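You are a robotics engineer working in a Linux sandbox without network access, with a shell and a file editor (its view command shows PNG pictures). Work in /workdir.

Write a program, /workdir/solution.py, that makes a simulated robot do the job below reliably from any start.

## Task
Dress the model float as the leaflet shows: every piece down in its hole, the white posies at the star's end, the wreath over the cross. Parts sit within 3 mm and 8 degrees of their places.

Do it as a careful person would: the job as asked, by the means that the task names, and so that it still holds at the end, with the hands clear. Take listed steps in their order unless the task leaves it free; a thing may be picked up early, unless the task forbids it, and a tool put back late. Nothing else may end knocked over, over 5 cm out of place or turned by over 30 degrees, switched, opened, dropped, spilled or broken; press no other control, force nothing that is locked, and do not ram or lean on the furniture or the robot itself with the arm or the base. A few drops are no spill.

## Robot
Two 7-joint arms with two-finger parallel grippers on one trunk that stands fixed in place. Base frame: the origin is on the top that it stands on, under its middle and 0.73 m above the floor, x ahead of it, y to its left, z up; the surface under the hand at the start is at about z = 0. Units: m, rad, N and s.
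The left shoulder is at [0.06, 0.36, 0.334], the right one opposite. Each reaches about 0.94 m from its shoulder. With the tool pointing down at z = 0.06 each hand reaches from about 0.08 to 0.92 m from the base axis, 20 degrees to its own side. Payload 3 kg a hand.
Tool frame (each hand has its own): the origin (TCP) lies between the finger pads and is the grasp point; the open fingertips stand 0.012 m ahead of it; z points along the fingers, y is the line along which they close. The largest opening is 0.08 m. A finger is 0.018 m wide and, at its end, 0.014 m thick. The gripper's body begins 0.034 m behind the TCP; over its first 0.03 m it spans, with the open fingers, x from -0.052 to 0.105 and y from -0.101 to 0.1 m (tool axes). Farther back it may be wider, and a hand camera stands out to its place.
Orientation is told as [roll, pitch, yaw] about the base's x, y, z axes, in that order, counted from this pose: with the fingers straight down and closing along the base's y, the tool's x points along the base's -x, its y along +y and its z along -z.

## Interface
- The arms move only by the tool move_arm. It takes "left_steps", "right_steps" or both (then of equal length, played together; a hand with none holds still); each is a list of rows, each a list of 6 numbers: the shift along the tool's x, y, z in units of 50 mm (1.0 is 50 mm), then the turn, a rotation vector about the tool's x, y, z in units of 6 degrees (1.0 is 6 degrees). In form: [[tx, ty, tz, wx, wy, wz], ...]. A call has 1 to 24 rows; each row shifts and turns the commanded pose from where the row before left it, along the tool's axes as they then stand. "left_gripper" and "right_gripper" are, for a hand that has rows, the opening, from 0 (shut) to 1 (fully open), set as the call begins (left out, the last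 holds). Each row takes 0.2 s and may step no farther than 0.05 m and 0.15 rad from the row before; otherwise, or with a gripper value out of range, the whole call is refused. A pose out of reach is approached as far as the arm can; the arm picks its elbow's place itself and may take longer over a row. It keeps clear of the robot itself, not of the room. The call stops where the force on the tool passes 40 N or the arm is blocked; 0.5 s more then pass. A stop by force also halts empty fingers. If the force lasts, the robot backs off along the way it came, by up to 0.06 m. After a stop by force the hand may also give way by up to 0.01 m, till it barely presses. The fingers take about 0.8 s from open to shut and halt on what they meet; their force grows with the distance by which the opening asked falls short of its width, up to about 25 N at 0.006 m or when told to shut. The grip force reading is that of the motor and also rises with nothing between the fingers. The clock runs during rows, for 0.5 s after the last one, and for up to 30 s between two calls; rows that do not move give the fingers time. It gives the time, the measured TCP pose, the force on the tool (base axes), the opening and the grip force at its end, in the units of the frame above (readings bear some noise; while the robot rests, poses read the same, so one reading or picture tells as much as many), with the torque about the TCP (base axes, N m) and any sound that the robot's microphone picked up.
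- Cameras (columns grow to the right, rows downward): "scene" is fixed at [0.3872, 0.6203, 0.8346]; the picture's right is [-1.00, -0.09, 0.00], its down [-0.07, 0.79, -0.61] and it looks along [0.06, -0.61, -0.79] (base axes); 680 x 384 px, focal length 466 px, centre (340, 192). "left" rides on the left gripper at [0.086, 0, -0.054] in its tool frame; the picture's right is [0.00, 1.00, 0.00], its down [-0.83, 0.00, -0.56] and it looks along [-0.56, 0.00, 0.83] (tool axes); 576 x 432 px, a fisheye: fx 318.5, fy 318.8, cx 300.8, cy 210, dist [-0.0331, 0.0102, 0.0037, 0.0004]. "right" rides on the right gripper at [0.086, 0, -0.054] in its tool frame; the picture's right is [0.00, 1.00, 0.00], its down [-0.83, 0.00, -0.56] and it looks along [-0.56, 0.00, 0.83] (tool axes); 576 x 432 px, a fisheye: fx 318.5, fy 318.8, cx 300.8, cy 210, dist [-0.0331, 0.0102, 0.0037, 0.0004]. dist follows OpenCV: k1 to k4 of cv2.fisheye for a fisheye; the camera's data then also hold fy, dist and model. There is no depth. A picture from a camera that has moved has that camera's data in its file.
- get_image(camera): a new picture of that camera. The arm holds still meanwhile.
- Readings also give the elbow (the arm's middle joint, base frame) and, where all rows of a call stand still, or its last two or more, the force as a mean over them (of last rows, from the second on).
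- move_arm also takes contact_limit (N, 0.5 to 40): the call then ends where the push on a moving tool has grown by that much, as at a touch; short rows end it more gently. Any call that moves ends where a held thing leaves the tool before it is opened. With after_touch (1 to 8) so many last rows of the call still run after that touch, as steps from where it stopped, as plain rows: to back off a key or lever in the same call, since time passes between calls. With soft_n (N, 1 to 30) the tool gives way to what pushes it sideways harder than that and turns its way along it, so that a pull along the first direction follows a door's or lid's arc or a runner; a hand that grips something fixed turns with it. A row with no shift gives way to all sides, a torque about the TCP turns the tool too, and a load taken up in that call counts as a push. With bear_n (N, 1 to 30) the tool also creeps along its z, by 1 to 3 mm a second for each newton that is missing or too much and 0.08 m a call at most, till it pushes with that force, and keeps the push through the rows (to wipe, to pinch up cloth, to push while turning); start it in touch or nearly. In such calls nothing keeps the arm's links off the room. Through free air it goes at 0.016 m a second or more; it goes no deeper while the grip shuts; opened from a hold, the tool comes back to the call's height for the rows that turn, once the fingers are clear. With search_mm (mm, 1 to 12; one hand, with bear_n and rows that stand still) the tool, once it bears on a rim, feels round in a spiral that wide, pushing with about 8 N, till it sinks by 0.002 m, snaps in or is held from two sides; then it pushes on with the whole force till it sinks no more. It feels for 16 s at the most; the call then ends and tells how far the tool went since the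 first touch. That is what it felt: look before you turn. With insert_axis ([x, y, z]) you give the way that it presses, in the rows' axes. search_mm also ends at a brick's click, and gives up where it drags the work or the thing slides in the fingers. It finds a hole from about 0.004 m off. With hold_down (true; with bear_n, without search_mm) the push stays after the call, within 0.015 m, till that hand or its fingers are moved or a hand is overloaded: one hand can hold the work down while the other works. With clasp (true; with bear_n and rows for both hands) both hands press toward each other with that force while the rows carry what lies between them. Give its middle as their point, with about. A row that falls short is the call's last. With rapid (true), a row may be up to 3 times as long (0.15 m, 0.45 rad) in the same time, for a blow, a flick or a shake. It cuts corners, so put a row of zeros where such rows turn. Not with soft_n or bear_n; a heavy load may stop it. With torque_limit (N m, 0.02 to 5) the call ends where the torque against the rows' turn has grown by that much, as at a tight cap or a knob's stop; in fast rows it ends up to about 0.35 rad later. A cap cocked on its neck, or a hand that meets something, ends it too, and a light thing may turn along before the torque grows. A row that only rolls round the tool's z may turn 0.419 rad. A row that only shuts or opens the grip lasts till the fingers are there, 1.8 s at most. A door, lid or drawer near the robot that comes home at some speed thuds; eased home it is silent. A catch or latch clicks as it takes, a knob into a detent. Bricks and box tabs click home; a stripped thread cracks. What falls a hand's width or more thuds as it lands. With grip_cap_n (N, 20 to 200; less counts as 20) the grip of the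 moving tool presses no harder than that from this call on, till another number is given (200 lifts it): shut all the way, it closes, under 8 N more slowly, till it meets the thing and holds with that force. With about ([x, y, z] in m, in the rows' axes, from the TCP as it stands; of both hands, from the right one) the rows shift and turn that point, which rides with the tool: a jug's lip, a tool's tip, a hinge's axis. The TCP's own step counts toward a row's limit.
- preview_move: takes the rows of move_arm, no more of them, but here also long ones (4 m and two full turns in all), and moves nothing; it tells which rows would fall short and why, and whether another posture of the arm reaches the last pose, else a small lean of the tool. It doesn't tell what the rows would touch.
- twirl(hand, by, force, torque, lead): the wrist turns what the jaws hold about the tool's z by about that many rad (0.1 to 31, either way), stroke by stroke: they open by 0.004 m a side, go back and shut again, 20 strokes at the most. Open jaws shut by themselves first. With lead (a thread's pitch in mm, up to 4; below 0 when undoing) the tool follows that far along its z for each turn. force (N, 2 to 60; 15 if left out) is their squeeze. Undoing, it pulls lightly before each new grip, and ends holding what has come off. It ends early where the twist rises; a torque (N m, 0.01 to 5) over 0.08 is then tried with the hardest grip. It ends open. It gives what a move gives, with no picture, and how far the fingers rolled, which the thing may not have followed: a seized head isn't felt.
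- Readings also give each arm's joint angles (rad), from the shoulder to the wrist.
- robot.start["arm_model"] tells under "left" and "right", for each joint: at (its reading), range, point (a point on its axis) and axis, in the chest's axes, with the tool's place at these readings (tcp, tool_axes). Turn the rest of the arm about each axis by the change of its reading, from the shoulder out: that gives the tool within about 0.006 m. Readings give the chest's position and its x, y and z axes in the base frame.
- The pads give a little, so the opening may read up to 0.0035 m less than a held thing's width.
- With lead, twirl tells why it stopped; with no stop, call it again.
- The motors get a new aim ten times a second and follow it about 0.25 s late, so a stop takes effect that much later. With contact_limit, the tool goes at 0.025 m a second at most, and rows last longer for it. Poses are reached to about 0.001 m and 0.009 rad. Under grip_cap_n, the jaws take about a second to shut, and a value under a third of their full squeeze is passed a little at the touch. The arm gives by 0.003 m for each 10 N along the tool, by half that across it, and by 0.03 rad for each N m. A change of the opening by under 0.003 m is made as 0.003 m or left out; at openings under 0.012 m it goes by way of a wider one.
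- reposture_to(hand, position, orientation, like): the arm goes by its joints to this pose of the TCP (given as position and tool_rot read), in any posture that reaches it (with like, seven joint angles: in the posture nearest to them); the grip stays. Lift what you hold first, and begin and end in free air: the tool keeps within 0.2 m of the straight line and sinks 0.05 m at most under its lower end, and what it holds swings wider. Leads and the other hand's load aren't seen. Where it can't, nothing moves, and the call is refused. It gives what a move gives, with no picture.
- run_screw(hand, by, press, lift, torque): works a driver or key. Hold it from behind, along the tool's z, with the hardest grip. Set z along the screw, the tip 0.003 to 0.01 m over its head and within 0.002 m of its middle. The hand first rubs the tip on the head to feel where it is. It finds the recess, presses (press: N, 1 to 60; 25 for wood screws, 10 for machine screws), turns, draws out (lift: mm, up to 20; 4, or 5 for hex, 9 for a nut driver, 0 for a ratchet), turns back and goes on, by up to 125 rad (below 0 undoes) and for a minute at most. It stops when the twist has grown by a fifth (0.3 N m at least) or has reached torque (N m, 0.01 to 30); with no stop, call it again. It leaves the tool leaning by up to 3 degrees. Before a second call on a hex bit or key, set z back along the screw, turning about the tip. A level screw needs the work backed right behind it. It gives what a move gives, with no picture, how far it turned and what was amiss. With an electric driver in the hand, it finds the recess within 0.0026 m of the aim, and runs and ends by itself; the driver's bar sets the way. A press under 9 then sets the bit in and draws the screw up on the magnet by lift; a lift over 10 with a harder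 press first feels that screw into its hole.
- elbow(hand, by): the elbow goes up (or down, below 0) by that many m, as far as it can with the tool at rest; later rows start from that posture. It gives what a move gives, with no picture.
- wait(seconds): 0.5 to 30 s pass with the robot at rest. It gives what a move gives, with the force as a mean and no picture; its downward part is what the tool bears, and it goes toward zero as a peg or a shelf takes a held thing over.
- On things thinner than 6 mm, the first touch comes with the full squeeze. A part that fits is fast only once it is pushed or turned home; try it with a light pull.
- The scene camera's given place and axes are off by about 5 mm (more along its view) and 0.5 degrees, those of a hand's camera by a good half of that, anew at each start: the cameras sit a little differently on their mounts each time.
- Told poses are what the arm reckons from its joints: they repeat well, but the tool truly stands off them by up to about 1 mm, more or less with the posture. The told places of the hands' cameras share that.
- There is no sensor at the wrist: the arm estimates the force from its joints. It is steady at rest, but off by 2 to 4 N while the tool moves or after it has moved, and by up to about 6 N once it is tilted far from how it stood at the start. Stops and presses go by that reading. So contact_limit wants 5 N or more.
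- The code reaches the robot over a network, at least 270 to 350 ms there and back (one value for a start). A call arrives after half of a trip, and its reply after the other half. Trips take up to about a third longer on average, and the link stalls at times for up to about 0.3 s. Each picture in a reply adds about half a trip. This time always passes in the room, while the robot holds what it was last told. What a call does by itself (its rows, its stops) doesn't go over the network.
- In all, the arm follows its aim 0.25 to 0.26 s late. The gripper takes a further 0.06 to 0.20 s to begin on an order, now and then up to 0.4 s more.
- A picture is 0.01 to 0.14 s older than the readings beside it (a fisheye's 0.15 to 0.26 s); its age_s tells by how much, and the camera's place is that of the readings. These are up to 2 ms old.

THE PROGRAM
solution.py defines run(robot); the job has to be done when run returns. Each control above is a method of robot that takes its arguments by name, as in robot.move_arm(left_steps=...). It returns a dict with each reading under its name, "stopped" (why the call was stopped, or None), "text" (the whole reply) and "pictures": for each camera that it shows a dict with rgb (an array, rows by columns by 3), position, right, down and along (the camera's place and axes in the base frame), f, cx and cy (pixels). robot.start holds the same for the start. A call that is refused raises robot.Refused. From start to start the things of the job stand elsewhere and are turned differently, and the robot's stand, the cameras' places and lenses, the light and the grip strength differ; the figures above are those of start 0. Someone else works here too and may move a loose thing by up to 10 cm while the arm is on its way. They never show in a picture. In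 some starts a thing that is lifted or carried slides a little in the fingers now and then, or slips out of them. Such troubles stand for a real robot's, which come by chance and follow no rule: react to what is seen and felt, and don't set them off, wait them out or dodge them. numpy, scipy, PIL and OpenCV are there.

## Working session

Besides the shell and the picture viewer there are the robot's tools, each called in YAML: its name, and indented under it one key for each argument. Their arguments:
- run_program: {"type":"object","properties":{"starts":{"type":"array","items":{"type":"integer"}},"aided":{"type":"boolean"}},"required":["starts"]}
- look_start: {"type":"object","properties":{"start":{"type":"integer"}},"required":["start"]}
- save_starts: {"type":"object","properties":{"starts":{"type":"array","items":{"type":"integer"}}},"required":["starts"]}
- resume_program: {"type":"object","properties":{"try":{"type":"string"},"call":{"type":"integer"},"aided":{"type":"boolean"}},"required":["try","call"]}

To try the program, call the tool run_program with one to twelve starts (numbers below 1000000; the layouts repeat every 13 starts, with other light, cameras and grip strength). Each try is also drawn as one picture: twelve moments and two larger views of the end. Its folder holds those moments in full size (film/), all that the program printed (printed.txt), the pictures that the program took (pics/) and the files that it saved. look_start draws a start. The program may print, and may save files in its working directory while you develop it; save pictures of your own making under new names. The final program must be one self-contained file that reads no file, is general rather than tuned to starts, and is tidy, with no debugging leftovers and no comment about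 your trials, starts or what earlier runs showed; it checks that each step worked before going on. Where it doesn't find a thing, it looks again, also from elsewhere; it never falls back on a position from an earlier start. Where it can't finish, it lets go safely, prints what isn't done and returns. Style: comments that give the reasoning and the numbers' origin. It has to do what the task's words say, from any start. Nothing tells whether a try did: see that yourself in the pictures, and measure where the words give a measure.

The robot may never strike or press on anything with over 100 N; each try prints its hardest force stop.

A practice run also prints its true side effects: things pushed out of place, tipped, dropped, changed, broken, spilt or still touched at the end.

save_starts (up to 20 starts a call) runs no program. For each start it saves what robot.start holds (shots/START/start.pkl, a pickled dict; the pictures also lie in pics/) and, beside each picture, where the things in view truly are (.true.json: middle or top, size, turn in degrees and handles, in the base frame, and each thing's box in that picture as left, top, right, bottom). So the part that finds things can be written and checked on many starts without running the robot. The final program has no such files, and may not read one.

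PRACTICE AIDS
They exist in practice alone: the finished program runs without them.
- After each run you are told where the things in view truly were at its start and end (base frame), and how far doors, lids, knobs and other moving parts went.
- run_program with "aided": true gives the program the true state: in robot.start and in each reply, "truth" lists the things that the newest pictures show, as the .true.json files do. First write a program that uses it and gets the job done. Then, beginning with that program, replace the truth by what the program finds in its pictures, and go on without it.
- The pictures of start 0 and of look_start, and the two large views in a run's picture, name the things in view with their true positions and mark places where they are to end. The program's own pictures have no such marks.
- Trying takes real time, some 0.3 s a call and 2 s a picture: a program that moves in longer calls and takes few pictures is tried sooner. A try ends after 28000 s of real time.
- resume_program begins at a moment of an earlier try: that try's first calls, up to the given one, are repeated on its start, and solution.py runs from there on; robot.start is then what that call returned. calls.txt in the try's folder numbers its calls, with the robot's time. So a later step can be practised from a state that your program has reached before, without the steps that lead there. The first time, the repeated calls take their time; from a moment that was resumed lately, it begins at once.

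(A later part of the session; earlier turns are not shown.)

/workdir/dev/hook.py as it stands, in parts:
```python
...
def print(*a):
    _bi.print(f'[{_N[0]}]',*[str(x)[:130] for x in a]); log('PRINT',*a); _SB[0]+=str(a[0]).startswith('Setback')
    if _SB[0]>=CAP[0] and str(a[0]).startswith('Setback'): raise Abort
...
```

```bash
cd /workdir && cat src/30_seeing.py; cat dev/hook.py; cat dev/lg.sh dev/ov.py
```

```text
# ---------------------------------------------------------------- cameras

def gripper_solids(opening):
    """The hand in its tool frame (mm): the robot's data sheet, and side views of one hand by the other."""
    half = opening / MM / 2
    # Each finger's sections, from its tip back: z, half its width, and its inner and outer face from the pad.
    sections = [((12, 9, 0, 14), (-8, 9, 0, 14)), ((-8, 9, 6, 15), (-18, 10, 6, 21)),
                ((-18, 10, 6, 21), (-28, 10.5, 6, 26.5), (-34, 10.5, 6, 26.5))]
    fingers = [("robot", np.array([(x, s * (half + y), z) for z, width, *faces in part for x in (-width, width) for y in faces]))
               for s in (-1, 1) for part in sections]
    return fingers + [
        ("robot", np.vstack([loft("robot", [(-34, 18.5, 96), (-41, 20, 101), (-95, 21, 104)])[1],
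                             lathe("robot", [(-108, 32)])[1]])),                 # palm
        box("robot", (-53, -20), 19, (-92, -48)),                                # the box on its back
        ("robot", np.array([(x, y, z) for x, z in ((98, -46), (111, -66), (86, -84), (72, -63)) for y in (-15, 15)], float)),  # camera
        ("robot", np.array([(x, y, z + t) for x, z in ((28, -98), (80, -70)) for y, t in four(7, 8)], float)),  # its stalk
        box("robot", 20, 95, (-140, -108)),                                      # the wrist's handle
        lathe("robot", [(-265, 47), (-108, 47)], sides=8)]                       # wrist


# The camera in the tool frame, from the data sheet: it leans 34.2 degrees toward the fingers.
# Its axes are the picture's right, its down and its view.
CAMERA = pose((0.086, 0, -0.054), rot((0, -34.2 * DEG, 0)) @ rot(UP * np.pi / 2))


class View:
    """One picture with its fisheye camera."""

    def __init__(self, picture, mount, white, tool, opening, robot_parts=()):
        self.rgb = np.asarray(picture["rgb"])
        self.focal = float(picture["f"]), float(picture["fy"])
        self.middle = float(picture["cx"]), float(picture["cy"])
        self.dist = [float(k) for k in picture["dist"]]
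        self.mount, self.white = mount, white  # the arm's own arrays, so what is learnt later holds here too
        self.tool, self.opening, self.robot_parts = tool, opening, list(robot_parts)
        self.smooth = cv2.GaussianBlur(self.rgb.astype(np.float32), (0, 0), 0.6)

    @property
    def camera(self):
        """It is reckoned from the tool's pose, so that an error of that shifts the fingers and what is seen alike."""
        return self.tool @ CAMERA @ self.mount

    @property
    def eye(self):
        return self.camera[:3, 3]

    def bend(self, theta):
        t2, k = theta * theta, self.dist
        return 1 + t2 * (k[0] + t2 * (k[1] + t2 * (k[2] + t2 * k[3])))

    def project(self, points):
        camera = self.camera
        return np.stack(self.image_of(*np.moveaxis((points - camera[:3, 3]) @ camera[:3, :3], -1, 0)), -1)

    def image_of(self, x, y, z):
        """Column and row of a point given in the camera's axes."""
        r = np.sqrt(x * x + y * y) + 1e-12
        theta = np.minimum(np.arctan2(r, z), 1.4)
        scale = theta * self.bend(theta) / r
        return x * scale * self.focal[0] + self.middle[0], y * scale * self.focal[1] + self.middle[1]

    def slopes(self, points):
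        """Pixels per metre of a point's movement along each base axis: n x 2 x 3."""
        moved = self.project(points[:, None] + np.eye(3) * 1e-5)
        return np.swapaxes(moved - self.project(points)[:, None], 1, 2) / 1e-5

    def rays(self, pixels):
        m = (pixels - self.middle) / self.focal
        theta = reach = np.hypot(m[..., 0], m[..., 1]) + 1e-12
        for _ in range(4):
            theta = reach / self.bend(theta)
        local = np.concatenate([m * (np.sin(theta) / reach)[..., None], np.cos(theta)[..., None]], -1)
        return local @ self.camera[:3, :3].T

    def inside(self, pixels, border=3):
        return ((pixels > border) & (pixels < np.array(self.rgb.shape[1::-1]) - 1 - border)).all(-1)

    def behind_hand(self, rays, margin):
        """How far the rays go till they meet this camera's own fingers or palm, grown by the margin."""
        origin, rays = spot(inv(self.tool), self.eye), (rays @ self.tool[:3, :3]).astype(np.float32) + 1e-9
        depth = np.full(len(rays), np.inf)
        for _, corners in gripper_solids(self.opening)[:6] + [box("robot", 21, 103, (-60, -35))]:
            a = (corners.min(0) * MM - margin - origin).astype(np.float32) / rays
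            b = (corners.max(0) * MM + margin - origin).astype(np.float32) / rays
            enter, leave = np.minimum(a, b).max(1), np.maximum(a, b).min(1)
            depth = np.where((enter < leave) & (enter > 0), np.minimum(depth, enter), depth)
        return depth


# ---------------------------------------------------------------- fitting outlines

# How far a fit may move a thing (three shifts, three turns) that rests on a known level, and one that leans on something.
FLAT = np.array([4 * MM, 4 * MM, 1e-6, 1e-6, 1e-6, 10 * DEG])
FREE = np.array([4 * MM] * 3 + [10 * DEG] * 3)


class Thing:
    def __init__(self, kind, model, T, slack=FLAT):
        self.kind, self.model, self.T, self.slack = kind, model, T, slack

    @property
    def centre(self):
        return spot(self.T, self.model.centre)


def outline(view, model, T, others, step):
    """Points (model frame) where the picture must show an edge, with the edge's normal and its roughness in pixels."""
    eye = view.eye
    a, b, n1, n2, rough = np.swapaxes(model.edges, 0, 1)
    to_eye = spot(inv(T), eye) - a
    front1, front2 = (n1 * to_eye).sum(1) > 0, (n2 * to_eye).sum(1) > 0
    drawn = (front1 != front2) | (front1 & ((n1 * n2).sum(1) < 0.75))
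    a, b, rough = a[drawn], b[drawn], rough[drawn, 0]
    length = np.linalg.norm(view.project(carry(T, a)) - view.project(carry(T, b)), axis=1)
    count = np.where(length > 0.7, np.ceil(np.minimum(length, 600) / step), 0).astype(int)
    edge = np.repeat(np.arange(len(a)), count)
    share = (np.arange(len(edge)) - np.repeat(np.cumsum(count) - count, count) + 0.5) / count[edge]
    points = a[edge] + (b - a)[edge] * share[:, None]
    pixels = view.project(carry(T, points))
    along = unit(view.project(carry(T, points + unit(b - a)[edge] * 1e-4)) - pixels)
    keep = view.inside(pixels, 5)
    points, pixels, normals, rough = points[keep], pixels[keep], along[keep, ::-1] * (1, -1), rough[edge[keep]]
    # An edge shows where the two sides of it differ and nothing lies in front of it.
    reach = np.linalg.norm(carry(T, points) - eye, axis=1)
    rays = view.rays(np.vstack([pixels - 0.6 * normals, pixels + 0.6 * normals]))
    depth, material = (v.reshape(2, -1) for v in model.cast(T, eye, rays))
    far = np.minimum(depth, 9)
    keep = (material[0] != material[1]) | (np.abs(far[0] - far[1]) > 5 * MM)
    keep &= (far.max(0) > 0.99 * reach - MM) & (far.min(0) < 1.01 * reach + MM)
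    points, pixels, normals, reach, rough = points[keep], pixels[keep], normals[keep], reach[keep], rough[keep]
    rays = view.rays(np.vstack([pixels - 2 * normals, pixels + 2 * normals]))
    cover = view.behind_hand(rays, 1.2 * MM)
    for other in [*others, *view.robot_parts]:
        cover = np.minimum(cover, other.model.cast(other.T, eye, rays)[0] + 3 * MM)
    keep = np.flatnonzero(cover.reshape(2, -1).min(0) > reach)
    keep = keep[np.unique(np.floor(pixels[keep] / (0.6 * step)), axis=0, return_index=True)[1]]
    return points[keep], normals[keep], (rough * view.focal[0] / reach)[keep]


def find_edges(view, pixels, normals, spread):
    """The offset along each normal to the likeliest colour step within its spread, and how clear that step is (0 to 1)."""
    offsets = np.arange(-2 * spread.max() - 2.5, 2 * spread.max() + 2.6, 0.5)
    along = normals[:, ::-1] * (1, -1)
    line = pixels[:, None] + normals[:, None] * offsets[:, None]
    colour = sum(cv2.remap(view.smooth, (line + side * along[:, None]).astype(np.float32), None, cv2.INTER_CUBIC,
                           borderMode=cv2.BORDER_REPLICATE) for side in (-1, 0, 1)) / 3
    step = np.linalg.norm(colour[:, 2:] - colour[:, :-2], axis=2)
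    before, here, after = step[:, :-2], step[:, 1:-1], step[:, 2:]
    # A step of 10 grey levels a pixel stands well over the grain; stronger ones aren't better.
    clear = here ** 2 / (here ** 2 + 10.0 ** 2)
    far = np.abs(offsets[2:-2]) / spread[:, None]
    merit = clear * here ** 0.3 * np.exp(-0.5 * far ** 2) * ((here >= before) & (here > after) & (far < 3.5))
    at = np.arange(len(pixels)), merit.argmax(1)
    peak = 0.25 * (after - before)[at] / np.maximum((2 * here - before - after)[at], 1e-6)
    return offsets[2:-2][at[1]] + np.clip(peak, -0.25, 0.25), clear[at] * (merit[at] > 0)


def edge_equations(view, points, normals, rough, spread):
    """For outline points in the base frame: their misses, how clear they are, and the misses' slopes with a shift.

    A miss counts in pixels on a smooth edge, and in as much more as a rough one may stand off.
    """
    grain = np.hypot(1, rough)
    miss, clear = find_edges(view, view.project(points), normals, np.hypot(spread, rough))
    return miss / grain, clear, np.einsum("ni,nij->nj", normals, view.slopes(points)) / grain[:, None]


def weight_of(clear):
    """Errors along one outline go together, so a view counts as some 40 points of half a pixel."""
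    return clear * min(1.0, 40 / len(clear)) / 0.5 ** 2


def solve_robustly(rows, miss, weight, prior, offset, spread):
    """The step that best removes the misses, with far-off ones discounted."""
    step = np.zeros(len(prior))
    for scale in (2.0, 1.0, 0.6, 0.6):
        w = weight / (1 + ((miss - rows @ step) / (scale * spread)) ** 2) ** 2
        information = rows.T @ (rows * w[:, None]) + np.diag(prior ** -2.0)
        step = np.linalg.solve(information, rows.T @ (w * miss) - offset / prior ** 2)
    return step


class Fit:
    """The pose at which a model's outline best matches the views.

    The model may leave T by about `slack`: three shifts and three turns in `frame`.
    `support` is the share of the outline that lies on an edge in the pictures, and `weakest`
    that share among the edges that face the worst way: a box that slid along its side keeps the others.
    """

    def __init__(self, model, T, views, slack, frame=None, others=(), spreads=(4, 2, 1.2, 1)):
        frame = pose(spot(T, model.centre)) if frame is None else frame
        self.T, self.support, self.weakest, self.count = T, 0.0, 1.0, 0
        moved = np.zeros(6)
        step = 3 if model.radius < 0.1 else 7
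        for spread in spreads:
            parts = []
            for view in views:
                points, normals, rough = outline(view, model, self.T, others, step)
                if len(points) >= 8:
                    points = carry(self.T, points)
                    miss, clear, slope = edge_equations(view, points, normals, rough, spread)
                    lever = np.cross(points - spot(frame, moved[:3]), slope)
                    parts.append((np.hstack([slope @ frame[:3, :3], lever @ frame[:3, :3]]), miss, weight_of(clear), clear))
            if not parts:
                return
            rows, miss, weight, clear = (np.concatenate(part) for part in zip(*parts))
            change = solve_robustly(rows, miss, weight, slack, moved, spread)
            moved = moved + change
            self.T = frame @ pose(moved[:3], rot(moved[3:])) @ inv(frame) @ T
        on_edge = clear * np.exp(-0.5 * (miss - rows @ change) ** 2)
        facing_way = (unit(rows[:, :2]) @ rot(np.outer(np.arange(0, 180, 15) * DEG, UP))[:, :2, 0].T) ** 4
        self.support, self.count = on_edge.mean(), len(miss)
        self.weakest = ((on_edge @ facing_way + 6) / (facing_way.sum(0) + 6)).min()  # under six points prove nothing


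def calibrate(thing, views, mount, others=()):
    """Find a camera's mount error (changed in place) together with the pose of a thing on the table."""
    prior = np.array([4 * MM] * 3 + [0.5 * DEG] * 3 + [0.1, 0.1, 0.3])
    for spread in (6, 4, 3, 2, 1.5, 1, 1):
        parts = []
        for view in views:
            points, normals, rough = outline(view, thing.model, thing.T, others, 5)
            if len(points) >= 30:
                points, axes = carry(thing.T, points), view.camera[:3, :3]
                miss, clear, slope = edge_equations(view, points, normals, rough, spread)
                yaw = np.cross(points - thing.T[:3, 3], slope)[:, 2:]
                parts.append((np.hstack([-slope @ axes, -np.cross(points - view.eye, slope) @ axes, slope[:, :2], yaw]),
                              miss, 4 * weight_of(clear)))
        if not parts:
            return
        rows, miss, weight = (np.concatenate(part) for part in zip(*parts))
        offset = np.r_[mount[:3, 3], turn_of(mount[:3, :3]), 0, 0, 0]
        change = solve_robustly(rows, miss, weight, prior, offset, spread)
        mount[:] = mount @ pose(change[:3], rot(change[3:6]))
        thing.T = pose(thing.T[:3, 3] + (*change[6:8], 0), rot(UP * change[8]) @ thing.T[:3, :3])


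# ---- dev hook
import pickle as _pk, time as _tm, sys as _sys, builtins as _bi, functools as _ft
np.set_printoptions(precision=2,suppress=True,linewidth=220)
_log=open('log.txt','w',buffering=1)
def log(*a): _bi.print(*a,file=_log)
def print(*a):
    _bi.print(f'[{_N[0]}]',*[str(x)[:130] for x in a]); log('PRINT',*a); _SB[0]+=str(a[0]).startswith('Setback')
    if _SB[0]>=CAP[0] and str(a[0]).startswith('Setback'): raise Abort
_order=Arm.order; _look=Arm.look; _N=[0,0]; _J=[None]; _TR=[None]
def _o(self,control,**k):
    if self.readings['t']>CAP[1]: raise Abort
    _N[0]+=1
    try: st=_order(self,control,**k)
    except Hitch as e: log(f'    [{_N[0]}] REFUSED',self.side,control,self.joints.round(1),np.round(k.get('like',0),1),str(e)[-90:]); raise
    r=self.readings
    if 'like' in k and np.abs(self.joints-k['like']).max()>.1: log('    OTHER POSTURE',self.joints.round(2),np.round(k['like'],2))
    if st and self.load and 'left the tool' in st: _N[0]+=1
    rows=k.get(self.side+'_steps',[]); opt={a.replace(self.side+'_','')[:4]:(round(b,2) if isinstance(b,float) else b) for a,b in k.items() if not a.endswith('_steps') and a not in('like','position','orientation','hand','insert_axis')}
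    log(f"    [{_N[0]}] t{r['t']:.0f} {self.side[0]} {control[:4]} n{len(rows)}",*[f'{a}={b}' for a,b in opt.items()],(self.tool[:3,3]*1e3).round(1),'q',self.joints.round(1),'F',self.reading('force').round(0),'w%.1f'%(self.width*1e3),(st or '')[:110].replace('the force on the tool changed by as much as was asked','TOUCH').split(';')[0], r['text'][r['text'].find('search'):][:200] if 'search_mm' in k else '', 'SOUND '+str(r.get('sound')) if r.get('sound') else '')
    return st
def _l(self,*a,**k):
    _N[0]+=1; _N[1]+=1; r=self.robot.get_image
    class P:
        def get_image(s,**kw):
            x=r(**kw); _N[1]>1 or log(list(x),x['stopped']); p=dict(x['pictures'][self.side]); p['reading']={a:b for a,b in {**self.readings,**x}.items() if a not in('pictures','truth','arm_model','text')}; p['truth']=_TR[0]=x.get('truth'); p['mount']=self.mount.copy(); p['white']=self.white.copy(); p['side']=self.side
            p['load']=None if self.load is None else (self.load.kind,self.load.T,self.load.gripped)
            S=_J[0].scene; p['things']=[(t.kind,t.T,t.slack is FLAT) for t in S.things] if S else []
            q=dict(p); q['rgb']=cv2.imencode('.png',np.asarray(p['rgb']))[1]; _pk.dump(q,open('v%03d.pkl'%_N[1],'wb')); return x
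    keep=self.robot; self.robot=P()
    try: v=_look(self,*a,**k)
    finally: self.robot=keep
    v.name='v%03d'%_N[1]; log(f'    [{_N[0]}] look',self.side,v.name); return v
_follow=Arm.follow
def _fo(self,goals,*a,**k):
    if k.get('preview',True):
        rb=self.robot
        class P:
            Refused=rb.Refused
            def __getattr__(s,n): return getattr(rb,n)
            def preview_move(s,**kw):
                _N[0]+=1; r=rb.preview_move(**kw)
                if 'every row is in reach' not in r['text']: log(f'    [{_N[0]}] PREVIEW',r['text'][:330])
                return r
        self.robot=P()
        try: return _follow(self,goals,*a,**k)
        finally: self.robot=rb
    return _follow(self,goals,*a,**k)
Arm.follow=_fo
_fp=find_path
def find_path(arm,q,heights):
    try: return _fp(arm,q,heights)
    except Hitch: log('    NOPATH',arm.side,arm.joints.round(1),q.round(1)); raise
class Abort(BaseException): pass
CAP=[14,3000]; _SB=[0]
Arm.order=_o; Arm.look=_l
_NAME={id(m):k for k,m in [*MODELS.items(),('float',FLOAT),('board',BOARD),('leaflet',LEAFLET)]}
_fit=Fit.__init__
def _f(self,model,T,views,*a,**k):
    _fit(self,model,T,views,*a,**k)
    f=_sys._getframe(1); who=f.f_code.co_name
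    if who=='fit': who=f.f_back.f_code.co_name
    if who in('rate','<genexpr>') or self.count==0: return
    c=spot(self.T,model.centre); d=(c-spot(T,model.centre))*1e3; tr=''
    for t in _TR[0] or []:
        if _NAME[id(model)].split()[-1] in t['name'] and np.linalg.norm(c-t['centre'])<.02: tr='true-err %s'%((c-t['centre'])*1e3).round(1)
    log(f'      fit {who} {_NAME[id(model)]} n{self.count} s{self.support:.2f} w{self.weakest:.2f} d{d.round(1)} r{(turn_of(self.T[:3,:3]@T[:3,:3].T)/DEG).round(1)}',tr)
Fit.__init__=_f
def _d(x):
    if isinstance(x,Pick): return f"<{x.piece.kind} {(x.piece.centre*1e3).round()} {x.arm.side} {x.site.role}{x.site.height*1e3:.0f} m{x.margin*1e3:.1f} tilt{angle(x.tool[:3,2],-UP)/DEG:.0f} op{x.opening*1e3:.0f} sk{angle(squareness(x.site,x.piece.T[:3,:3],x.tool[:3,:3]),x.tool[:3,1])/DEG:.0f} ptilt{angle(x.piece.T[:3,2],UP)/DEG:.0f}>"
    if isinstance(x,Push): return f"<PUSH {x.piece.kind} {(x.piece.centre*1e3).round()} {x.arm.side} by {(x.stroke*1e3).round()} z{x.tool[2,3]*1e3:.0f} op{x.opening*1e3:.0f} merit{x.merit:.1f}>"
    if isinstance(x,Arm): return x.side
    if isinstance(x,Place): return f'{x.kind}@{(x.T[:2,3]*1e3).round()}'
    if isinstance(x,np.ndarray) and x.shape==(3,): return str((x*1e3).round())
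    if isinstance(x,Thing): return f'{x.kind}{(x.centre*1e3).round()}'
    return ''
def _wrap(name):
    fn=getattr(Job,name,None)
    if fn is None: return
    def w(self,*a,**k):
        _J[0]=self; t=_tm.process_time()
        if name not in('choose_pick','choose_push','find_load','run'): log('>',name,*map(_d,a))
        r=fn(self,*a,**k)
        if name=='run': import resource; print('END cpu %.0f rss %d MB t %.0f'%(_tm.process_time(),resource.getrusage(0).ru_maxrss/1024,self.arms[0].readings['t']))
        if name=='search': S=self.scene; log('  searched: missing',{k:S.missing(k) for k in MODELS if S.missing(k)},[_d(p)+('' if p.slack is FLAT else 'FREE')+' %.2f'%p.support for p in S.loose if np.linalg.norm(p.centre-a[0])<.1])
        if name in('choose_pick','choose_push'): log('  chose',_d(r),'%.1fs'%(_tm.process_time()-t))
        if name=='find_load': L=a[0].load; log('      load',L.kind,(L.T[:3,3]*1e3).round(1),L.T[:3,2].round(3),'s%.2f'%L.support)
        if name=='tune': log('  mount',(a[0].mount[:3,3]*1e3).round(1),(turn_of(a[0].mount[:3,:3])/DEG).round(2))
        if name=='survey':
            S=self.scene; log('  scene float',(S.float.T[:2,3]*1e3).round(),round(np.arctan2(S.float.T[1,0],S.float.T[0,0])/DEG,1),'boards',len(S.boards),'seated',len(S.seated),'missing',{k:S.missing(k) for k in MODELS if S.missing(k)},'odd',[_d(p)+('' if p.slack is FLAT else 'FREE') for p in S.loose if p.T[2,2]<.99],'cpu %.0f'%(_tm.process_time()-t))
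        return r
    setattr(Job,name,w)
for _n in 'run survey tune choose_pick take hand_over seat find_load lay_down push search choose_push choose_clearing inspect'.split(): _wrap(_n)
_run=run
def run(robot):
    try: _run(robot)
    except Abort: _bi.print('ABORTED at',_N[0],'t',_J[0].arms[0].readings['t'],'seated',len(_J[0].scene.seated))
#!/bin/bash
# brief log: steps, prints, stops
grep -E '^>|PRINT|scene|search|stopped|SOUND' runs/$1/log.txt | cut -c1-${2:-150} | awk '!(p==$0){print} {p=$0}'
from dev.util import *
import sys
run=sys.argv[1]; ns=[int(a) for a in sys.argv[2:]]
S=1.5 if len(ns)<=4 else 1
sheet([over(run,n,S) for n in ns],2 if len(ns)<=4 else 3)
```

```bash
cd /workdir && awk '/^    \[7[5-8][0-9]\]/{p=1} /^    \[790\]/{exit} p' runs/017_start24/log.txt | cut -c1-190 | head -90; cat dev/util.py | head -70
```

```text
    [750] t1272 r move n5 [333.5 -29.9 232.4] q [ 0.8 -0.2  0.1  2.6  0.   0.7 -0.8] F [ 0. -0.  2.] w18.6   
    [751] look right v204
      fit seat taper n62 s0.89 w0.90 d[-0.2  1.   0. ] r[-0.   0.   3.2] 
  chose <cross [ 537. -261.   76.] right head106 m9.0 tilt0 op20 sk0 ptilt0> 0.8s
> take <cross [ 537. -261.   76.] right head106 m9.0 tilt0 op20 sk0 ptilt0> 
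    OTHER POSTURE [ 0.4   0.01 -0.18  2.34 -0.11  0.91 -0.56] [ 0.19  0.01  0.03  2.34 -0.11  0.91 -0.56]
    [752] t1276 r repo n0 [ 530.2 -267.5  220.4] q [ 0.4  0.  -0.2  2.3 -0.1  0.9 -0.6] F [1. 2. 4.] w18.6   
    [754] t1279 r move n1 grip=1.0 [ 530.9 -269.2  189.9] q [ 0.4  0.1 -0.2  2.4 -0.1  0.8 -0.6] F [0. 0. 3.] w79.5   
    [755] look right v205
      fit confirm float n136 s0.61 w0.60 d[-0.5 -0.6  0. ] r[ 0.  -0.   0.6] true-err [-0.3 -0.3  0. ]
      fit confirm board n117 s0.79 w0.81 d[-3.6  3.4  0. ] r[ 0.  -0.  -3.1] 
      fit measure cross n379 s0.66 w0.64 d[ 0.1  0.3 -0. ] r[-0.  -0.   1.3] true-err [0.4 0.3 0. ]
  chose <cross [ 529. -254.   76.] right head106 m9.0 tilt0 op20 sk0 ptilt0> 0.8s
    [757] t1283 r move n5 grip=0.25 [ 529.1 -253.5  181.3] q [ 0.4  0.  -0.2  2.4  0.   0.7 -0.6] F [-0. -1.  4.] w20.4   
    [758] look right v206
      fit confirm float n177 s0.63 w0.62 d[0.4 0.4 0. ] r[ 0.   0.  -0.3] true-err [0.  0.1 0. ]
      fit confirm board n92 s0.76 w0.77 d[-0.2  0.2  0. ] r[ 0.  -0.  -0.1] 
      fit measure cross n427 s0.63 w0.59 d[ 0.3  0.3 -0. ] r[ 0.  -0.  -0.6] true-err [0.4 1.  0. ]
    [760] t1288 r move n4 cont=6 [ 530.2 -253.7  125.3] q [ 0.4  0.2 -0.1  2.5  0.1  0.5 -0.6] F [1. 0. 3.] w20.4   
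    [761] t1289 r move n1 grip=0.0 [ 530.2 -253.7  125.6] q [ 0.4  0.2 -0.1  2.5  0.1  0.5 -0.6] F [1. 0. 3.] w12.0   
    [762] t1291 r move n6 [ 529.3 -253.4  155.9] q [ 0.4  0.1 -0.2  2.5  0.   0.6 -0.6] F [ 1. -1.  3.] w12.0   
    [763] look right v207
      fit find_load cross n528 s0.67 w0.62 d[ 0.1  0.4 -0. ] r[ 0.1  0.1 -0.3] true-err [0.3 1.  0.3]
      load cross [  0.    0.3 105.6] [-0. -0. -1.] s0.67
> seat right cross@[0. 0.] 
    [765] t1295 r move n4 [ 529.1 -253.3  335.7] q [ 0.4 -0.2 -0.1  2.3 -0.   1.1 -0.6] F [-1.  1.  4.] w12.0   
    [766] t1297 r repo n0 [369.4 -46.9 336.2] q [ 0.7 -0.2  0.1  2.3  0.1  1.2  0.1] F [1. 0. 4.] w12.0   
    [768] t1298 r move n1 [370.8 -47.  331.6] q [ 0.7 -0.2  0.1  2.3  0.1  1.2  0.1] F [2. 1. 3.] w12.0   
    [769] look right v208
      fit find_load cross n530 s0.64 w0.62 d[ 0.3  0.2 -0.1] r[-0.  -0.  -0.2] true-err [ 0.9  1.1 -0.5]
      load cross [ -0.    0.  105.6] [-0. -0. -1.] s0.64
      fit confirm float n143 s0.84 w0.81 d[ 0.3  0.5 -0. ] r[ 0.  -0.  -0.3] true-err [0.4 0.7 0. ]
      fit confirm board n82 s0.89 w0.84 d[0.3 0.5 0. ] r[ 0.  -0.  -0.1] 
      fit confirm board n69 s0.86 w0.85 d[ 0.2  0.3 -0. ] r[0.  0.  0.1] 
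    [771] t1302 r move n5 [412.9 -16.4 276.3] q [ 0.6 -0.1  0.1  2.3  0.   0.9  0.2] F [ 1. -1.  4.] w12.0   
    [772] look right v209
      fit find_load cross n526 s0.67 w0.64 d[ 0.4  0.2 -0. ] r[ 0.  -0.  -0.1] true-err [ 0.3  0.7 -0.3]
      load cross [ -0.1  -0.  105.6] [-0.  0. -1.] s0.67
      fit confirm float n134 s0.88 w0.87 d[-0.2 -0.1 -0. ] r[-0.  0. -0.] true-err [0.1 0.6 0. ]
      fit confirm board n65 s0.92 w0.89 d[ 0.  0. -0.] r[ 0. -0. -0.] 
      fit confirm board n82 s0.86 w0.86 d[ 0.1 -0.1 -0. ] r[ 0.   0.  -0.1] 
      fit measure_goal mound n98 s0.80 w0.79 d[ 0.4 -0.1 -0. ] r[0.1 0.1 0.5] 
    [774] t1305 r move n2 cont=6 [413.  -17.1 260.7] q [ 0.6 -0.1  0.1  2.4  0.   0.9  0.2] F [2. 0. 2.] w12.0   
    [775] look right v210
      fit find_load cross n528 s0.67 w0.64 d[ 0.4  0.2 -0. ] r[ 0. -0.  0.] true-err [ 0.4  1.  -0.9]
      load cross [ -0.1  -0.  105.6] [-0.  0. -1.] s0.67
      fit confirm float n130 s0.86 w0.85 d[-0.3 -0.4 -0. ] r[-0.  0.  0.] true-err [-0.2  0.3  0. ]
      fit confirm board n48 s0.92 w0.91 d[-0.7 -1.1 -0. ] r[-0. -0.  0.] 
      fit confirm board n81 s0.85 w0.85 d[-0.5  0.3 -0. ] r[0.  0.  0.1] 
      fit measure_goal mound n93 s0.79 w0.79 d[ 0.1 -0.3 -0. ] r[ 0.1 -0.2  0. ] 
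    [777] t1309 r move n9 cont=6 [412.7 -17.1 234.6] q [ 0.6 -0.   0.1  2.4  0.   0.8  0.2] F [ 0. -1.  6.] w12.0   
    [778] look right v211
      fit find_load cross n508 s0.66 w0.65 d[ 0.4  0.2 -0. ] r[-0.  -0.1 -0.1] true-err [ 1.   0.4 -0. ]
      load cross [ -0.2  -0.1 105.6] [-0.  0. -1.] s0.66
    [779] t1312 r move n1 grip=0.25 [412.7 -17.1 234.4] q [ 0.6 -0.   0.1  2.4  0.   0.8  0.2] F [ 1. -0.  1.] w19.8   
    [780] t1314 r move n4 [412.7 -17.1 283.3] q [ 0.6 -0.1  0.1  2.3  0.   0.9  0.1] F [ 0. -1.  3.] w19.8   
    [781] look right v212
      fit seat cross n444 s0.27 w0.23 d[-1.5  2.4 -0. ] r[-0. -0. -0.] 
PRINT Setback: the cross didn't stay in its place.
> survey
    [783] t1316 r move n1 [412.7 -17.6 313.3] q [ 0.6 -0.2  0.1  2.3  0.   1.   0.1] F [0. 0. 1.] w19.8   
    [784] t1319 r repo n0 [ 391.7 -515.4  388.1] q [-0.4 -0.6 -0.   2.5 -0.   1.3 -0.8] F [2. 0. 3.] w19.8   
    [785] t1322 l repo n0 [310.3 302.5 302.9] q [ 0.1 -0.6 -0.   2.7  0.2  1.5  0.3] F [ 1.  1. -0.] w36.0   
    [787] t1324 l move n1 grip=1.0 [310.3 302.5 302.8] q [ 0.1 -0.6 -0.   2.7  0.1  1.5  0.3] F [ 1.  2. -0.] w79.8   
    [788] look left v213
    [789] t1327 l repo n0 [471.7  54.7 303.3] q [ 0.4 -0.   0.1  2.2  0.7  1.1  1.1] F [-1.  3.  0.] w79.8   
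from lib import *
import pickle,glob,time,json
np.set_printoptions(precision=2,suppress=True,linewidth=200)
def load(f): return pickle.load(open(f,'rb'))
def toolpose(r,h): return pose(r[h+'_position'],Rotation.from_euler('xyz',r[h+'_tool_rot']).as_matrix()@FINGERS_DOWN)
def mkview(f,h,mount):
    p=load(f); v=View(p,mount,np.ones(3),toolpose(p['reading'],h),p['reading'][h+'_width']); v.name=f.split('/')[-1][:-4]; v.p=p; return v
def draw(view,things,S=3,crop=None,others=True):
    im=cv2.resize(view.rgb[:,:,::-1],None,fx=S,fy=S,interpolation=cv2.INTER_CUBIC)
    for t in things:
        P,N,_=outline(view,t.model,t.T,[o for o in things if o is not t] if others else [],3 if t.model.radius<.1 else 6)
        for u in view.project(carry(t.T,P)): cv2.circle(im,tuple(int(x) for x in ((u+.5)*S-.5)*16),16,(255,0,0) if t.model.radius<.1 else (255,0,255),-1,cv2.LINE_AA,4)
    if crop is not None:
        c,w,h=crop; u=((view.project(np.array(c))+.5)*S).astype(int); im=cv2.copyMakeBorder(im,h,h,w,w,0); u=np.clip(u,0,np.array(im.shape[1::-1])-[2*w,2*h]); im=im[u[1]+h//2:u[1]+h//2+h,u[0]+w//2:u[0]+w//2+w]
    return im
def sheet(ims,cols,out='pics/a.png'):
    H=max(i.shape[0] for i in ims);W=max(i.shape[1] for i in ims)
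    o=np.zeros((H*((len(ims)+cols-1)//cols),W*cols,3),np.uint8)
    for k,i in enumerate(ims): o[H*(k//cols):H*(k//cols)+i.shape[0],W*(k%cols):W*(k%cols)+i.shape[1]]=i
    cv2.imwrite(out,o)
SURV={int(d.split('start')[1]):d for d in sorted(glob.glob('runs/007_*')+glob.glob('runs/008_*'))}
def truth(s):
    T={}
    for c in ('scene','left','right'):
        for t in json.load(open(f'shots/{s}/pics/000_{c}.true.json'))['things']: T[(t['name'],tuple(t['centre']))]=t
    return list(T.values())
def yaw(T): return np.degrees(np.arctan2(T[1,0],T[0,0]))
def ortho(view,T,model,z0,z1,half,S=8):
    # picture of the plane through the axis, facing the camera
    e=spot(inv(T),view.eye); u=unit(np.cross([0,0,1],e))
    zz=np.arange(z1,z0,-1/S); xx=np.arange(-half,half,1/S)
    P=(xx[None,:,None]*u+zz[:,None,None]*UP)*MM
    px=view.project(carry(T,P.reshape(-1,3))).reshape(len(zz),len(xx),2).astype(np.float32)
    im=cv2.remap(view.rgb[:,:,::-1],px,None,cv2.INTER_CUBIC)
    pts,_,_=outline(view,model,T,[],1)
    n=np.cross(u,UP); t=(0-e@n)/((pts-e)@n); Q=(e+(pts-e)*t[:,None])/MM
    for q in Q: cv2.circle(im,(int((q@u+half)*S),int((z1-q[2])*S)),1,(255,0,0),-1)
    for z in range(int(z0)//10*10+10,int(z1),10):
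        y=int((z1-z)*S); cv2.line(im,(0,y),(12,y),(0,255,255),1); cv2.putText(im,str(z),(12,y+4),0,.4,(0,255,255),1)
    for x in range(-half//5*5,half,5): X=int((x+half)*S); cv2.line(im,(X,0),(X,10 if x%10 else 20),(0,255,255),1)
    return im
def surv(s,hands=('right','left')):
    C=load('dev/cal.pkl')[s]
    return [mkview(f,h,C[h][0]) for h in hands for f in sorted(glob.glob(f'{SURV[s]}/{h[0]}?.pkl'))],C[hands[0]][1]
def orthophoto(v,z,x0,x1,y0,y1,S):
    xs=np.arange(x1,x0,-1e-3/S); ys=np.arange(y1,y0,-1e-3/S)
    P=np.stack([*np.meshgrid(xs,ys,indexing='ij'),np.full((len(xs),len(ys)),z)],-1)
    return cv2.remap(v.rgb[:,:,::-1],v.project(P).astype(np.float32),None,cv2.INTER_CUBIC)
def plan(v,T,z,hx,hy,S=3,grid=20):
    xs=np.arange(-hx,hx,1/S); ys=np.arange(hy,-hy,-1/S)
    X,Y=np.meshgrid(xs,ys); P=np.stack([X,Y,np.full(X.shape,z)],-1)*MM
    im=cv2.remap(v.rgb[:,:,::-1],v.project(carry(T,P.reshape(-1,3))).reshape(*X.shape,2).astype(np.float32),None,cv2.INTER_CUBIC)
    for x in range(-(hx//grid)*grid,hx,grid):
        cv2.putText(im,str(x),(int((x+hx)*S)-8,12),0,.35,(0,255,255))
        for y in range(-(hy//grid)*grid,hy,grid): cv2.circle(im,(int((x+hx)*S),int((hy-y)*S)),1,(255,255,0),-1)
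    for y in range(-(hy//grid)*grid,hy,grid): cv2.putText(im,str(y),(0,int((hy-y)*S)+4),0,.35,(0,255,255))
    return im
def rv(run,n):
    p=load(f'runs/{run}/v%03d.pkl'%n); p['rgb']=cv2.imdecode(p['rgb'],1); h=p['side']
    o='left' if h=='right' else 'right'; v=View(p,p['mount'],p.get('white',np.ones(3)),toolpose(p['reading'],h),p['reading'][h+'_width'],[Thing('hand',Model(gripper_solids(p['reading'][o+'_width']),spacing=None),toolpose(p['reading'],o))]); v.p=p; v.name='v%03d'%n; v.side=h; return v
def label(im,t): im=np.ascontiguousarray(im); cv2.putText(im,t,(4,16),0,.55,(0,255,255),2); return im
def show(run,ns,cols=4,S=.75): sheet([label(cv2.resize(rv(run,n).rgb[:,:,::-1],None,fx=S,fy=S),str(n)) for n in ns],cols)
KIND={'gilt candlestick':'candlestick','little lantern':'lantern','brass knocker':'knocker','white posy':'white posy','pink posy':'pink posy','little taper':'taper','wooden cross':'cross','yellow wreath':'wreath'}
def tthing(t):
    if t['name']=='model float': return Thing('float',FLOAT,flat_pose(*t['centre'][:2],0,t['yaw']*DEG))
    m=MODELS[KIND[t['name']]]; A=rot(UP*t['yaw']*DEG)@rot((t['tilt']*DEG,0,0)); return Thing(KIND[t['name']],m,pose(t['centre']-A@m.centre,A))
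ALL={**MODELS,'float':FLOAT,'board':BOARD,'leaflet':LEAFLET,'stand':STAND}
def things_of(v): return [Thing(k,ALL[k],T,FLAT if f else FREE) for k,T,f in v.p['things']]
def over(run,n,S=2,nxt=True):
    v=rv(run,n); src=v
```

```bash
cd /workdir && export OMP_NUM_THREADS=1 OPENBLAS_NUM_THREADS=1 && python -m dev.ov 017_start24 210 211 212 214; python - <<'E'
from dev.util import *
for n in (209,210,211,212,213,214,215,216):
    v=rv('017_start24',n)
    for t in v.p['truth'] or []:
        if 'cross' in t['name']: print(n,{k:t[k] for k in t if k!='box'})
E
```

```text
209 {'name': 'wooden cross', 'centre': [0.413, -0.017, 0.227], 'size': [0.108, 0.014, 0.14], 'yaw': 125.0, 'tilt': 0, 'foot_top_z': [0.156, 0.297]}
210 {'name': 'wooden cross', 'centre': [0.413, -0.018, 0.212], 'size': [0.108, 0.014, 0.14], 'yaw': 125.0, 'tilt': 0, 'foot_top_z': [0.141, 0.282]}
211 {'name': 'wooden cross', 'centre': [0.412, -0.017, 0.185], 'size': [0.108, 0.014, 0.14], 'yaw': 125.0, 'tilt': 0, 'foot_top_z': [0.115, 0.255]}
212 {'name': 'wooden cross', 'centre': [0.411, -0.015, 0.234], 'size': [0.108, 0.014, 0.14], 'yaw': 124.0, 'tilt': 1, 'foot_top_z': [0.163, 0.304]}
213 {'name': 'wooden cross', 'centre': [0.39, -0.512, 0.338], 'size': [0.108, 0.014, 0.14], 'yaw': 110.0, 'tilt': 1, 'foot_top_z': [0.268, 0.409]}
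214 {'name': 'wooden cross', 'centre': [0.39, -0.512, 0.338], 'size': [0.108, 0.014, 0.14], 'yaw': 110.0, 'tilt': 1, 'foot_top_z': [0.268, 0.409]}
215 {'name': 'wooden cross', 'centre': [0.39, -0.512, 0.338], 'size': [0.108, 0.014, 0.14], 'yaw': 109.0, 'tilt': 1, 'foot_top_z': [0.268, 0.409]}
216 {'name': 'wooden cross', 'centre': [0.39, -0.512, 0.338], 'size': [0.108, 0.014, 0.14], 'yaw': 109.0, 'tilt': 1, 'foot_top_z': [0.268, 0.409]}
```

View /workdir/pics/a.png

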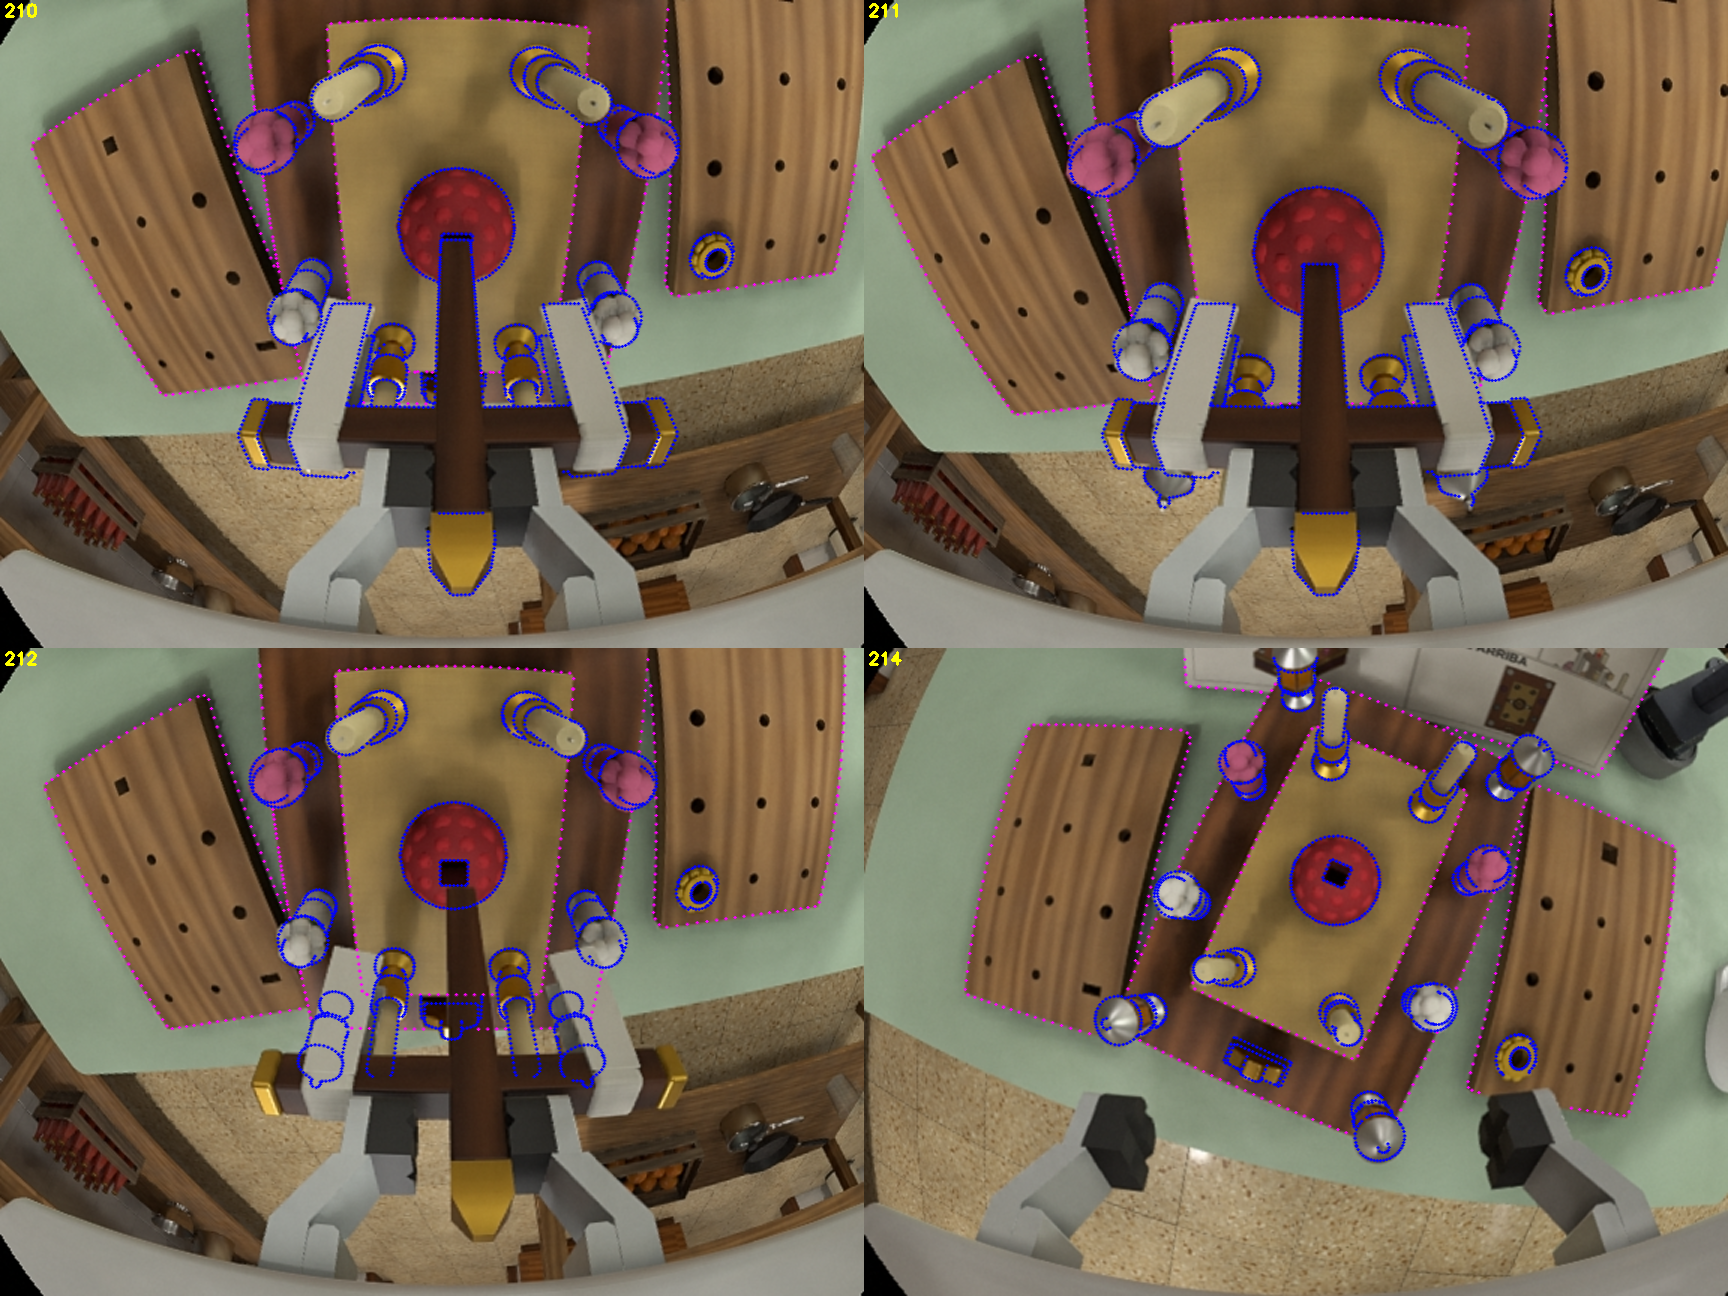

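```bash
cd /workdir && for r in "23 875" "24 403" "14 806"; do set -- $r; echo == $r; grep -n -B22 -A2 "^    \[$2\] " runs/017_start$1/log.txt | cut -c1-170 | grep -v "fit confirm"; done; grep -l "didn't stay" runs/01[0-6]*/log.txt
```

```text
== 23 875
1425-    [865] t1335 r move n6 [432.9   9.4 276.6] q [ 0.4 -0.   0.4  2.2  0.   0.9 -0.2] F [ 1. -1.  2.] w11.5   
1426-    [866] look right v219
1427-      fit find_load cross n561 s0.64 w0.62 d[ 0.1  0.4 -0. ] r[-0.  -0.1  0.2] true-err [ 0.1  1.  -0.4]
1428-      load cross [ -0.5   0.  106. ] [ 0.  0. -1.] s0.64
1432-      fit measure_goal mound n96 s0.80 w0.78 d[ 0.5  0.1 -0. ] r[0.4 0.1 0.3] 
1433-    [868] t1338 r move n2 cont=6 [433.8   9.2 261.6] q [ 0.4  0.   0.4  2.2 -0.   0.9 -0.1] F [1. 1. 2.] w11.5   
1434-    [869] look right v220
1435-      fit find_load cross n560 s0.63 w0.61 d[ 0.1  0.4 -0. ] r[-0.  -0.1  0.3] true-err [-0.1  0.8 -0.4]
1436-      load cross [ -0.5   0.1 106. ] [ 0.  0. -1.] s0.63
1440-      fit measure_goal mound n98 s0.76 w0.73 d[ 0.6  0.3 -0. ] r[0.1 0.  0.1] 
1441-    [871] t1343 r move n9 cont=6 [433.6  10.8 234.9] q [ 0.4  0.1  0.4  2.3 -0.   0.8 -0.1] F [1. 0. 3.] w11.5 stopped in row 9 (right hand): TOUCH  
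1442-    [872] look right v221
1443-      fit find_load cross n537 s0.64 w0.62 d[ 0.1  0.4 -0. ] r[ 0.  -0.1  0.2] true-err [ 0.7  0.4 -0.1]
1444-      load cross [ -0.5   0.1 106. ] [ 0.  0. -1.] s0.64
1445-    [873] t1350 r move n1 grip=0.25 [433.6  10.8 235. ] q [ 0.4  0.1  0.4  2.3 -0.   0.8 -0.1] F [1. 1. 2.] w11.8   
1446-    [874] t1352 r move n4 [433.2  10.6 285.1] q [ 0.4 -0.   0.4  2.2  0.   0.9 -0.2] F [ 0. -0.  1.] w11.8   
1447:    [875] look right v222
1448-      fit seat cross n453 s0.33 w0.27 d[0.  0.4 0. ] r[-0.  -0.  -0.1] 
1449-PRINT Setback: the cross didn't stay in its place.
== 24 403
714-    [392] t677 r move n5 [403.2  77.2 176.7] q [ 0.7  0.2  0.2  2.2 -0.1  0.7 -0.6] F [ 0. -1.  2.] w27.6   
715-    [393] look right v107
716-      fit find_load white posy n211 s0.62 w0.59 d[0.9 0.4 0. ] r[-0.  -0.1  0.1] true-err [-0.9  0.6 -0.9]
717-      load white posy [-0.5 -1.  44.9] [-0.  0. -1.] s0.62
720-    [395] t682 r move n3 cont=6 [403.1  76.4 141. ] q [ 0.7  0.3  0.2  2.2 -0.1  0.6 -0.6] F [ 1. -1.  2.] w27.6   
721-    [396] look right v108
722-      fit find_load white posy n206 s0.60 w0.57 d[1.  0.6 0. ] r[-0.  -0.1  0.1] true-err [ 0.   0.2 -0.6]
723-      load white posy [-0.7 -1.1 44.9] [-0.  0. -1.] s0.60
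726-    [398] t685 r move n6 cont=6 [403.2  77.2 136.1] q [ 0.8  0.3  0.2  2.2 -0.1  0.6 -0.6] F [-1. -2.  3.] w27.6 stopped in row 5 (right hand): TOUCH  
727-    [399] t704 r move n3 bear=8 sear=4 [403.1  82.  119.5] q [ 0.7  0.4  0.2  2.2 -0.1  0.6 -0.6] F [-0. -2. 12.] w27.9  ] 
728-    [400] look right v109
729-      fit find_load white posy n162 s0.34 w0.30 d[0.2 3.6 0. ] r[ 0.  -0.  -0.1] true-err [-0.8  5.7 -7.1]
730-      load white posy [ 3.2 -1.  37.4] [-0.03  0.01 -1.  ] s0.64
731-    [401] t707 r move n1 grip=0.45 [403.2  81.9 119.4] q [ 0.7  0.4  0.2  2.2 -0.1  0.6 -0.6] F [ 1. -1.  3.] w36.0   
732-    [402] t709 r move n4 [401.9  82.  165.8] q [ 0.7  0.3  0.2  2.2 -0.1  0.7 -0.6] F [ 0. -0.  0.] w36.0   
733:    [403] look right v110
734-      fit seat white posy n191 s0.22 w0.26 d[-2.5  1.3  0. ] r[-0.  -0.   0.8] true-err [ 2.8 11.9 -3.7]
735-PRINT Setback: the white posy didn't stay in its place.
== 14 806
1341-    [796] t1238 l repo n0 [331.3 -31.  216.3] q [ 0.8 -0.1  0.2  2.6 -0.   0.4  0.2] F [2. 1. 2.] w12.1   
1342-    [797] look left v201
1343-      fit find_load taper n85 s0.88 w0.84 d[-0.2  0.1  0. ] r[ 0.1  0.  -0.3] true-err [-0.   0.2  1.8]
1344-      load taper [ 7.7 -0.1 33.4] [-0.21 -0.   -0.98] s0.88
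1347-      fit measure_goal candlestick n157 s0.67 w0.68 d[-0.2 -0.2 -0. ] r[-0.8 -0.8 -0.5] 
1348-    [799] t1240 l move n2 cont=6 [330.2 -31.1 200. ] q [ 0.8 -0.1  0.2  2.6 -0.1  0.4  0.2] F [1. 1. 3.] w12.1   
1349-    [800] look left v202
1350-      fit find_load taper n82 s0.90 w0.91 d[-0.1 -0.1  0. ] r[0. 0. 0.] true-err [-0.8 -0.3  0.5]
1351-      load taper [ 7.5 -0.1 33.4] [-0.21  0.   -0.98] s0.90
1354-      fit measure_goal candlestick n145 s0.66 w0.67 d[-0.  -0.5 -0. ] r[-1.1 -1.1 -0.1] 
1355-    [802] t1244 l move n6 cont=6 [330.2 -30.2 185.2] q [ 0.8 -0.   0.2  2.6 -0.1  0.3  0.3] F [1. 1. 2.] w11.9 stopped in row 6 (left hand): TOUCH  
1356-    [803] look left v203
1357-      fit find_load taper n55 s0.74 w0.67 d[ 0.1 -0.2  0.1] r[ 0.1 -0.1 -0.5] true-err [ 0.7 -0.7  0.7]
1358-      load taper [ 7.2 -0.  33.5] [-0.21 -0.   -0.98] s0.74
1359-    [804] t1246 l move n1 grip=0.24 [330.2 -30.2 185.2] q [ 0.8 -0.   0.2  2.6 -0.1  0.3  0.3] F [1. 1. 1.] w18.9   
1360-    [805] t1248 l move n5 [329.6 -30.5 235.3] q [ 0.8 -0.2  0.2  2.6 -0.   0.4  0.2] F [ 1.  1. -0.] w18.9   
1361:    [806] look left v204
1362-      fit seat taper n70 s0.86 w0.87 d[ 4.5 -3.2  0. ] r[0.  0.  8.9] true-err [ 3.4 -3.1 -1.3]
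1363-PRINT Setback: the taper didn't stay in its place.
runs/016_start3/log.txt
runs/016_start7/log.txt
```

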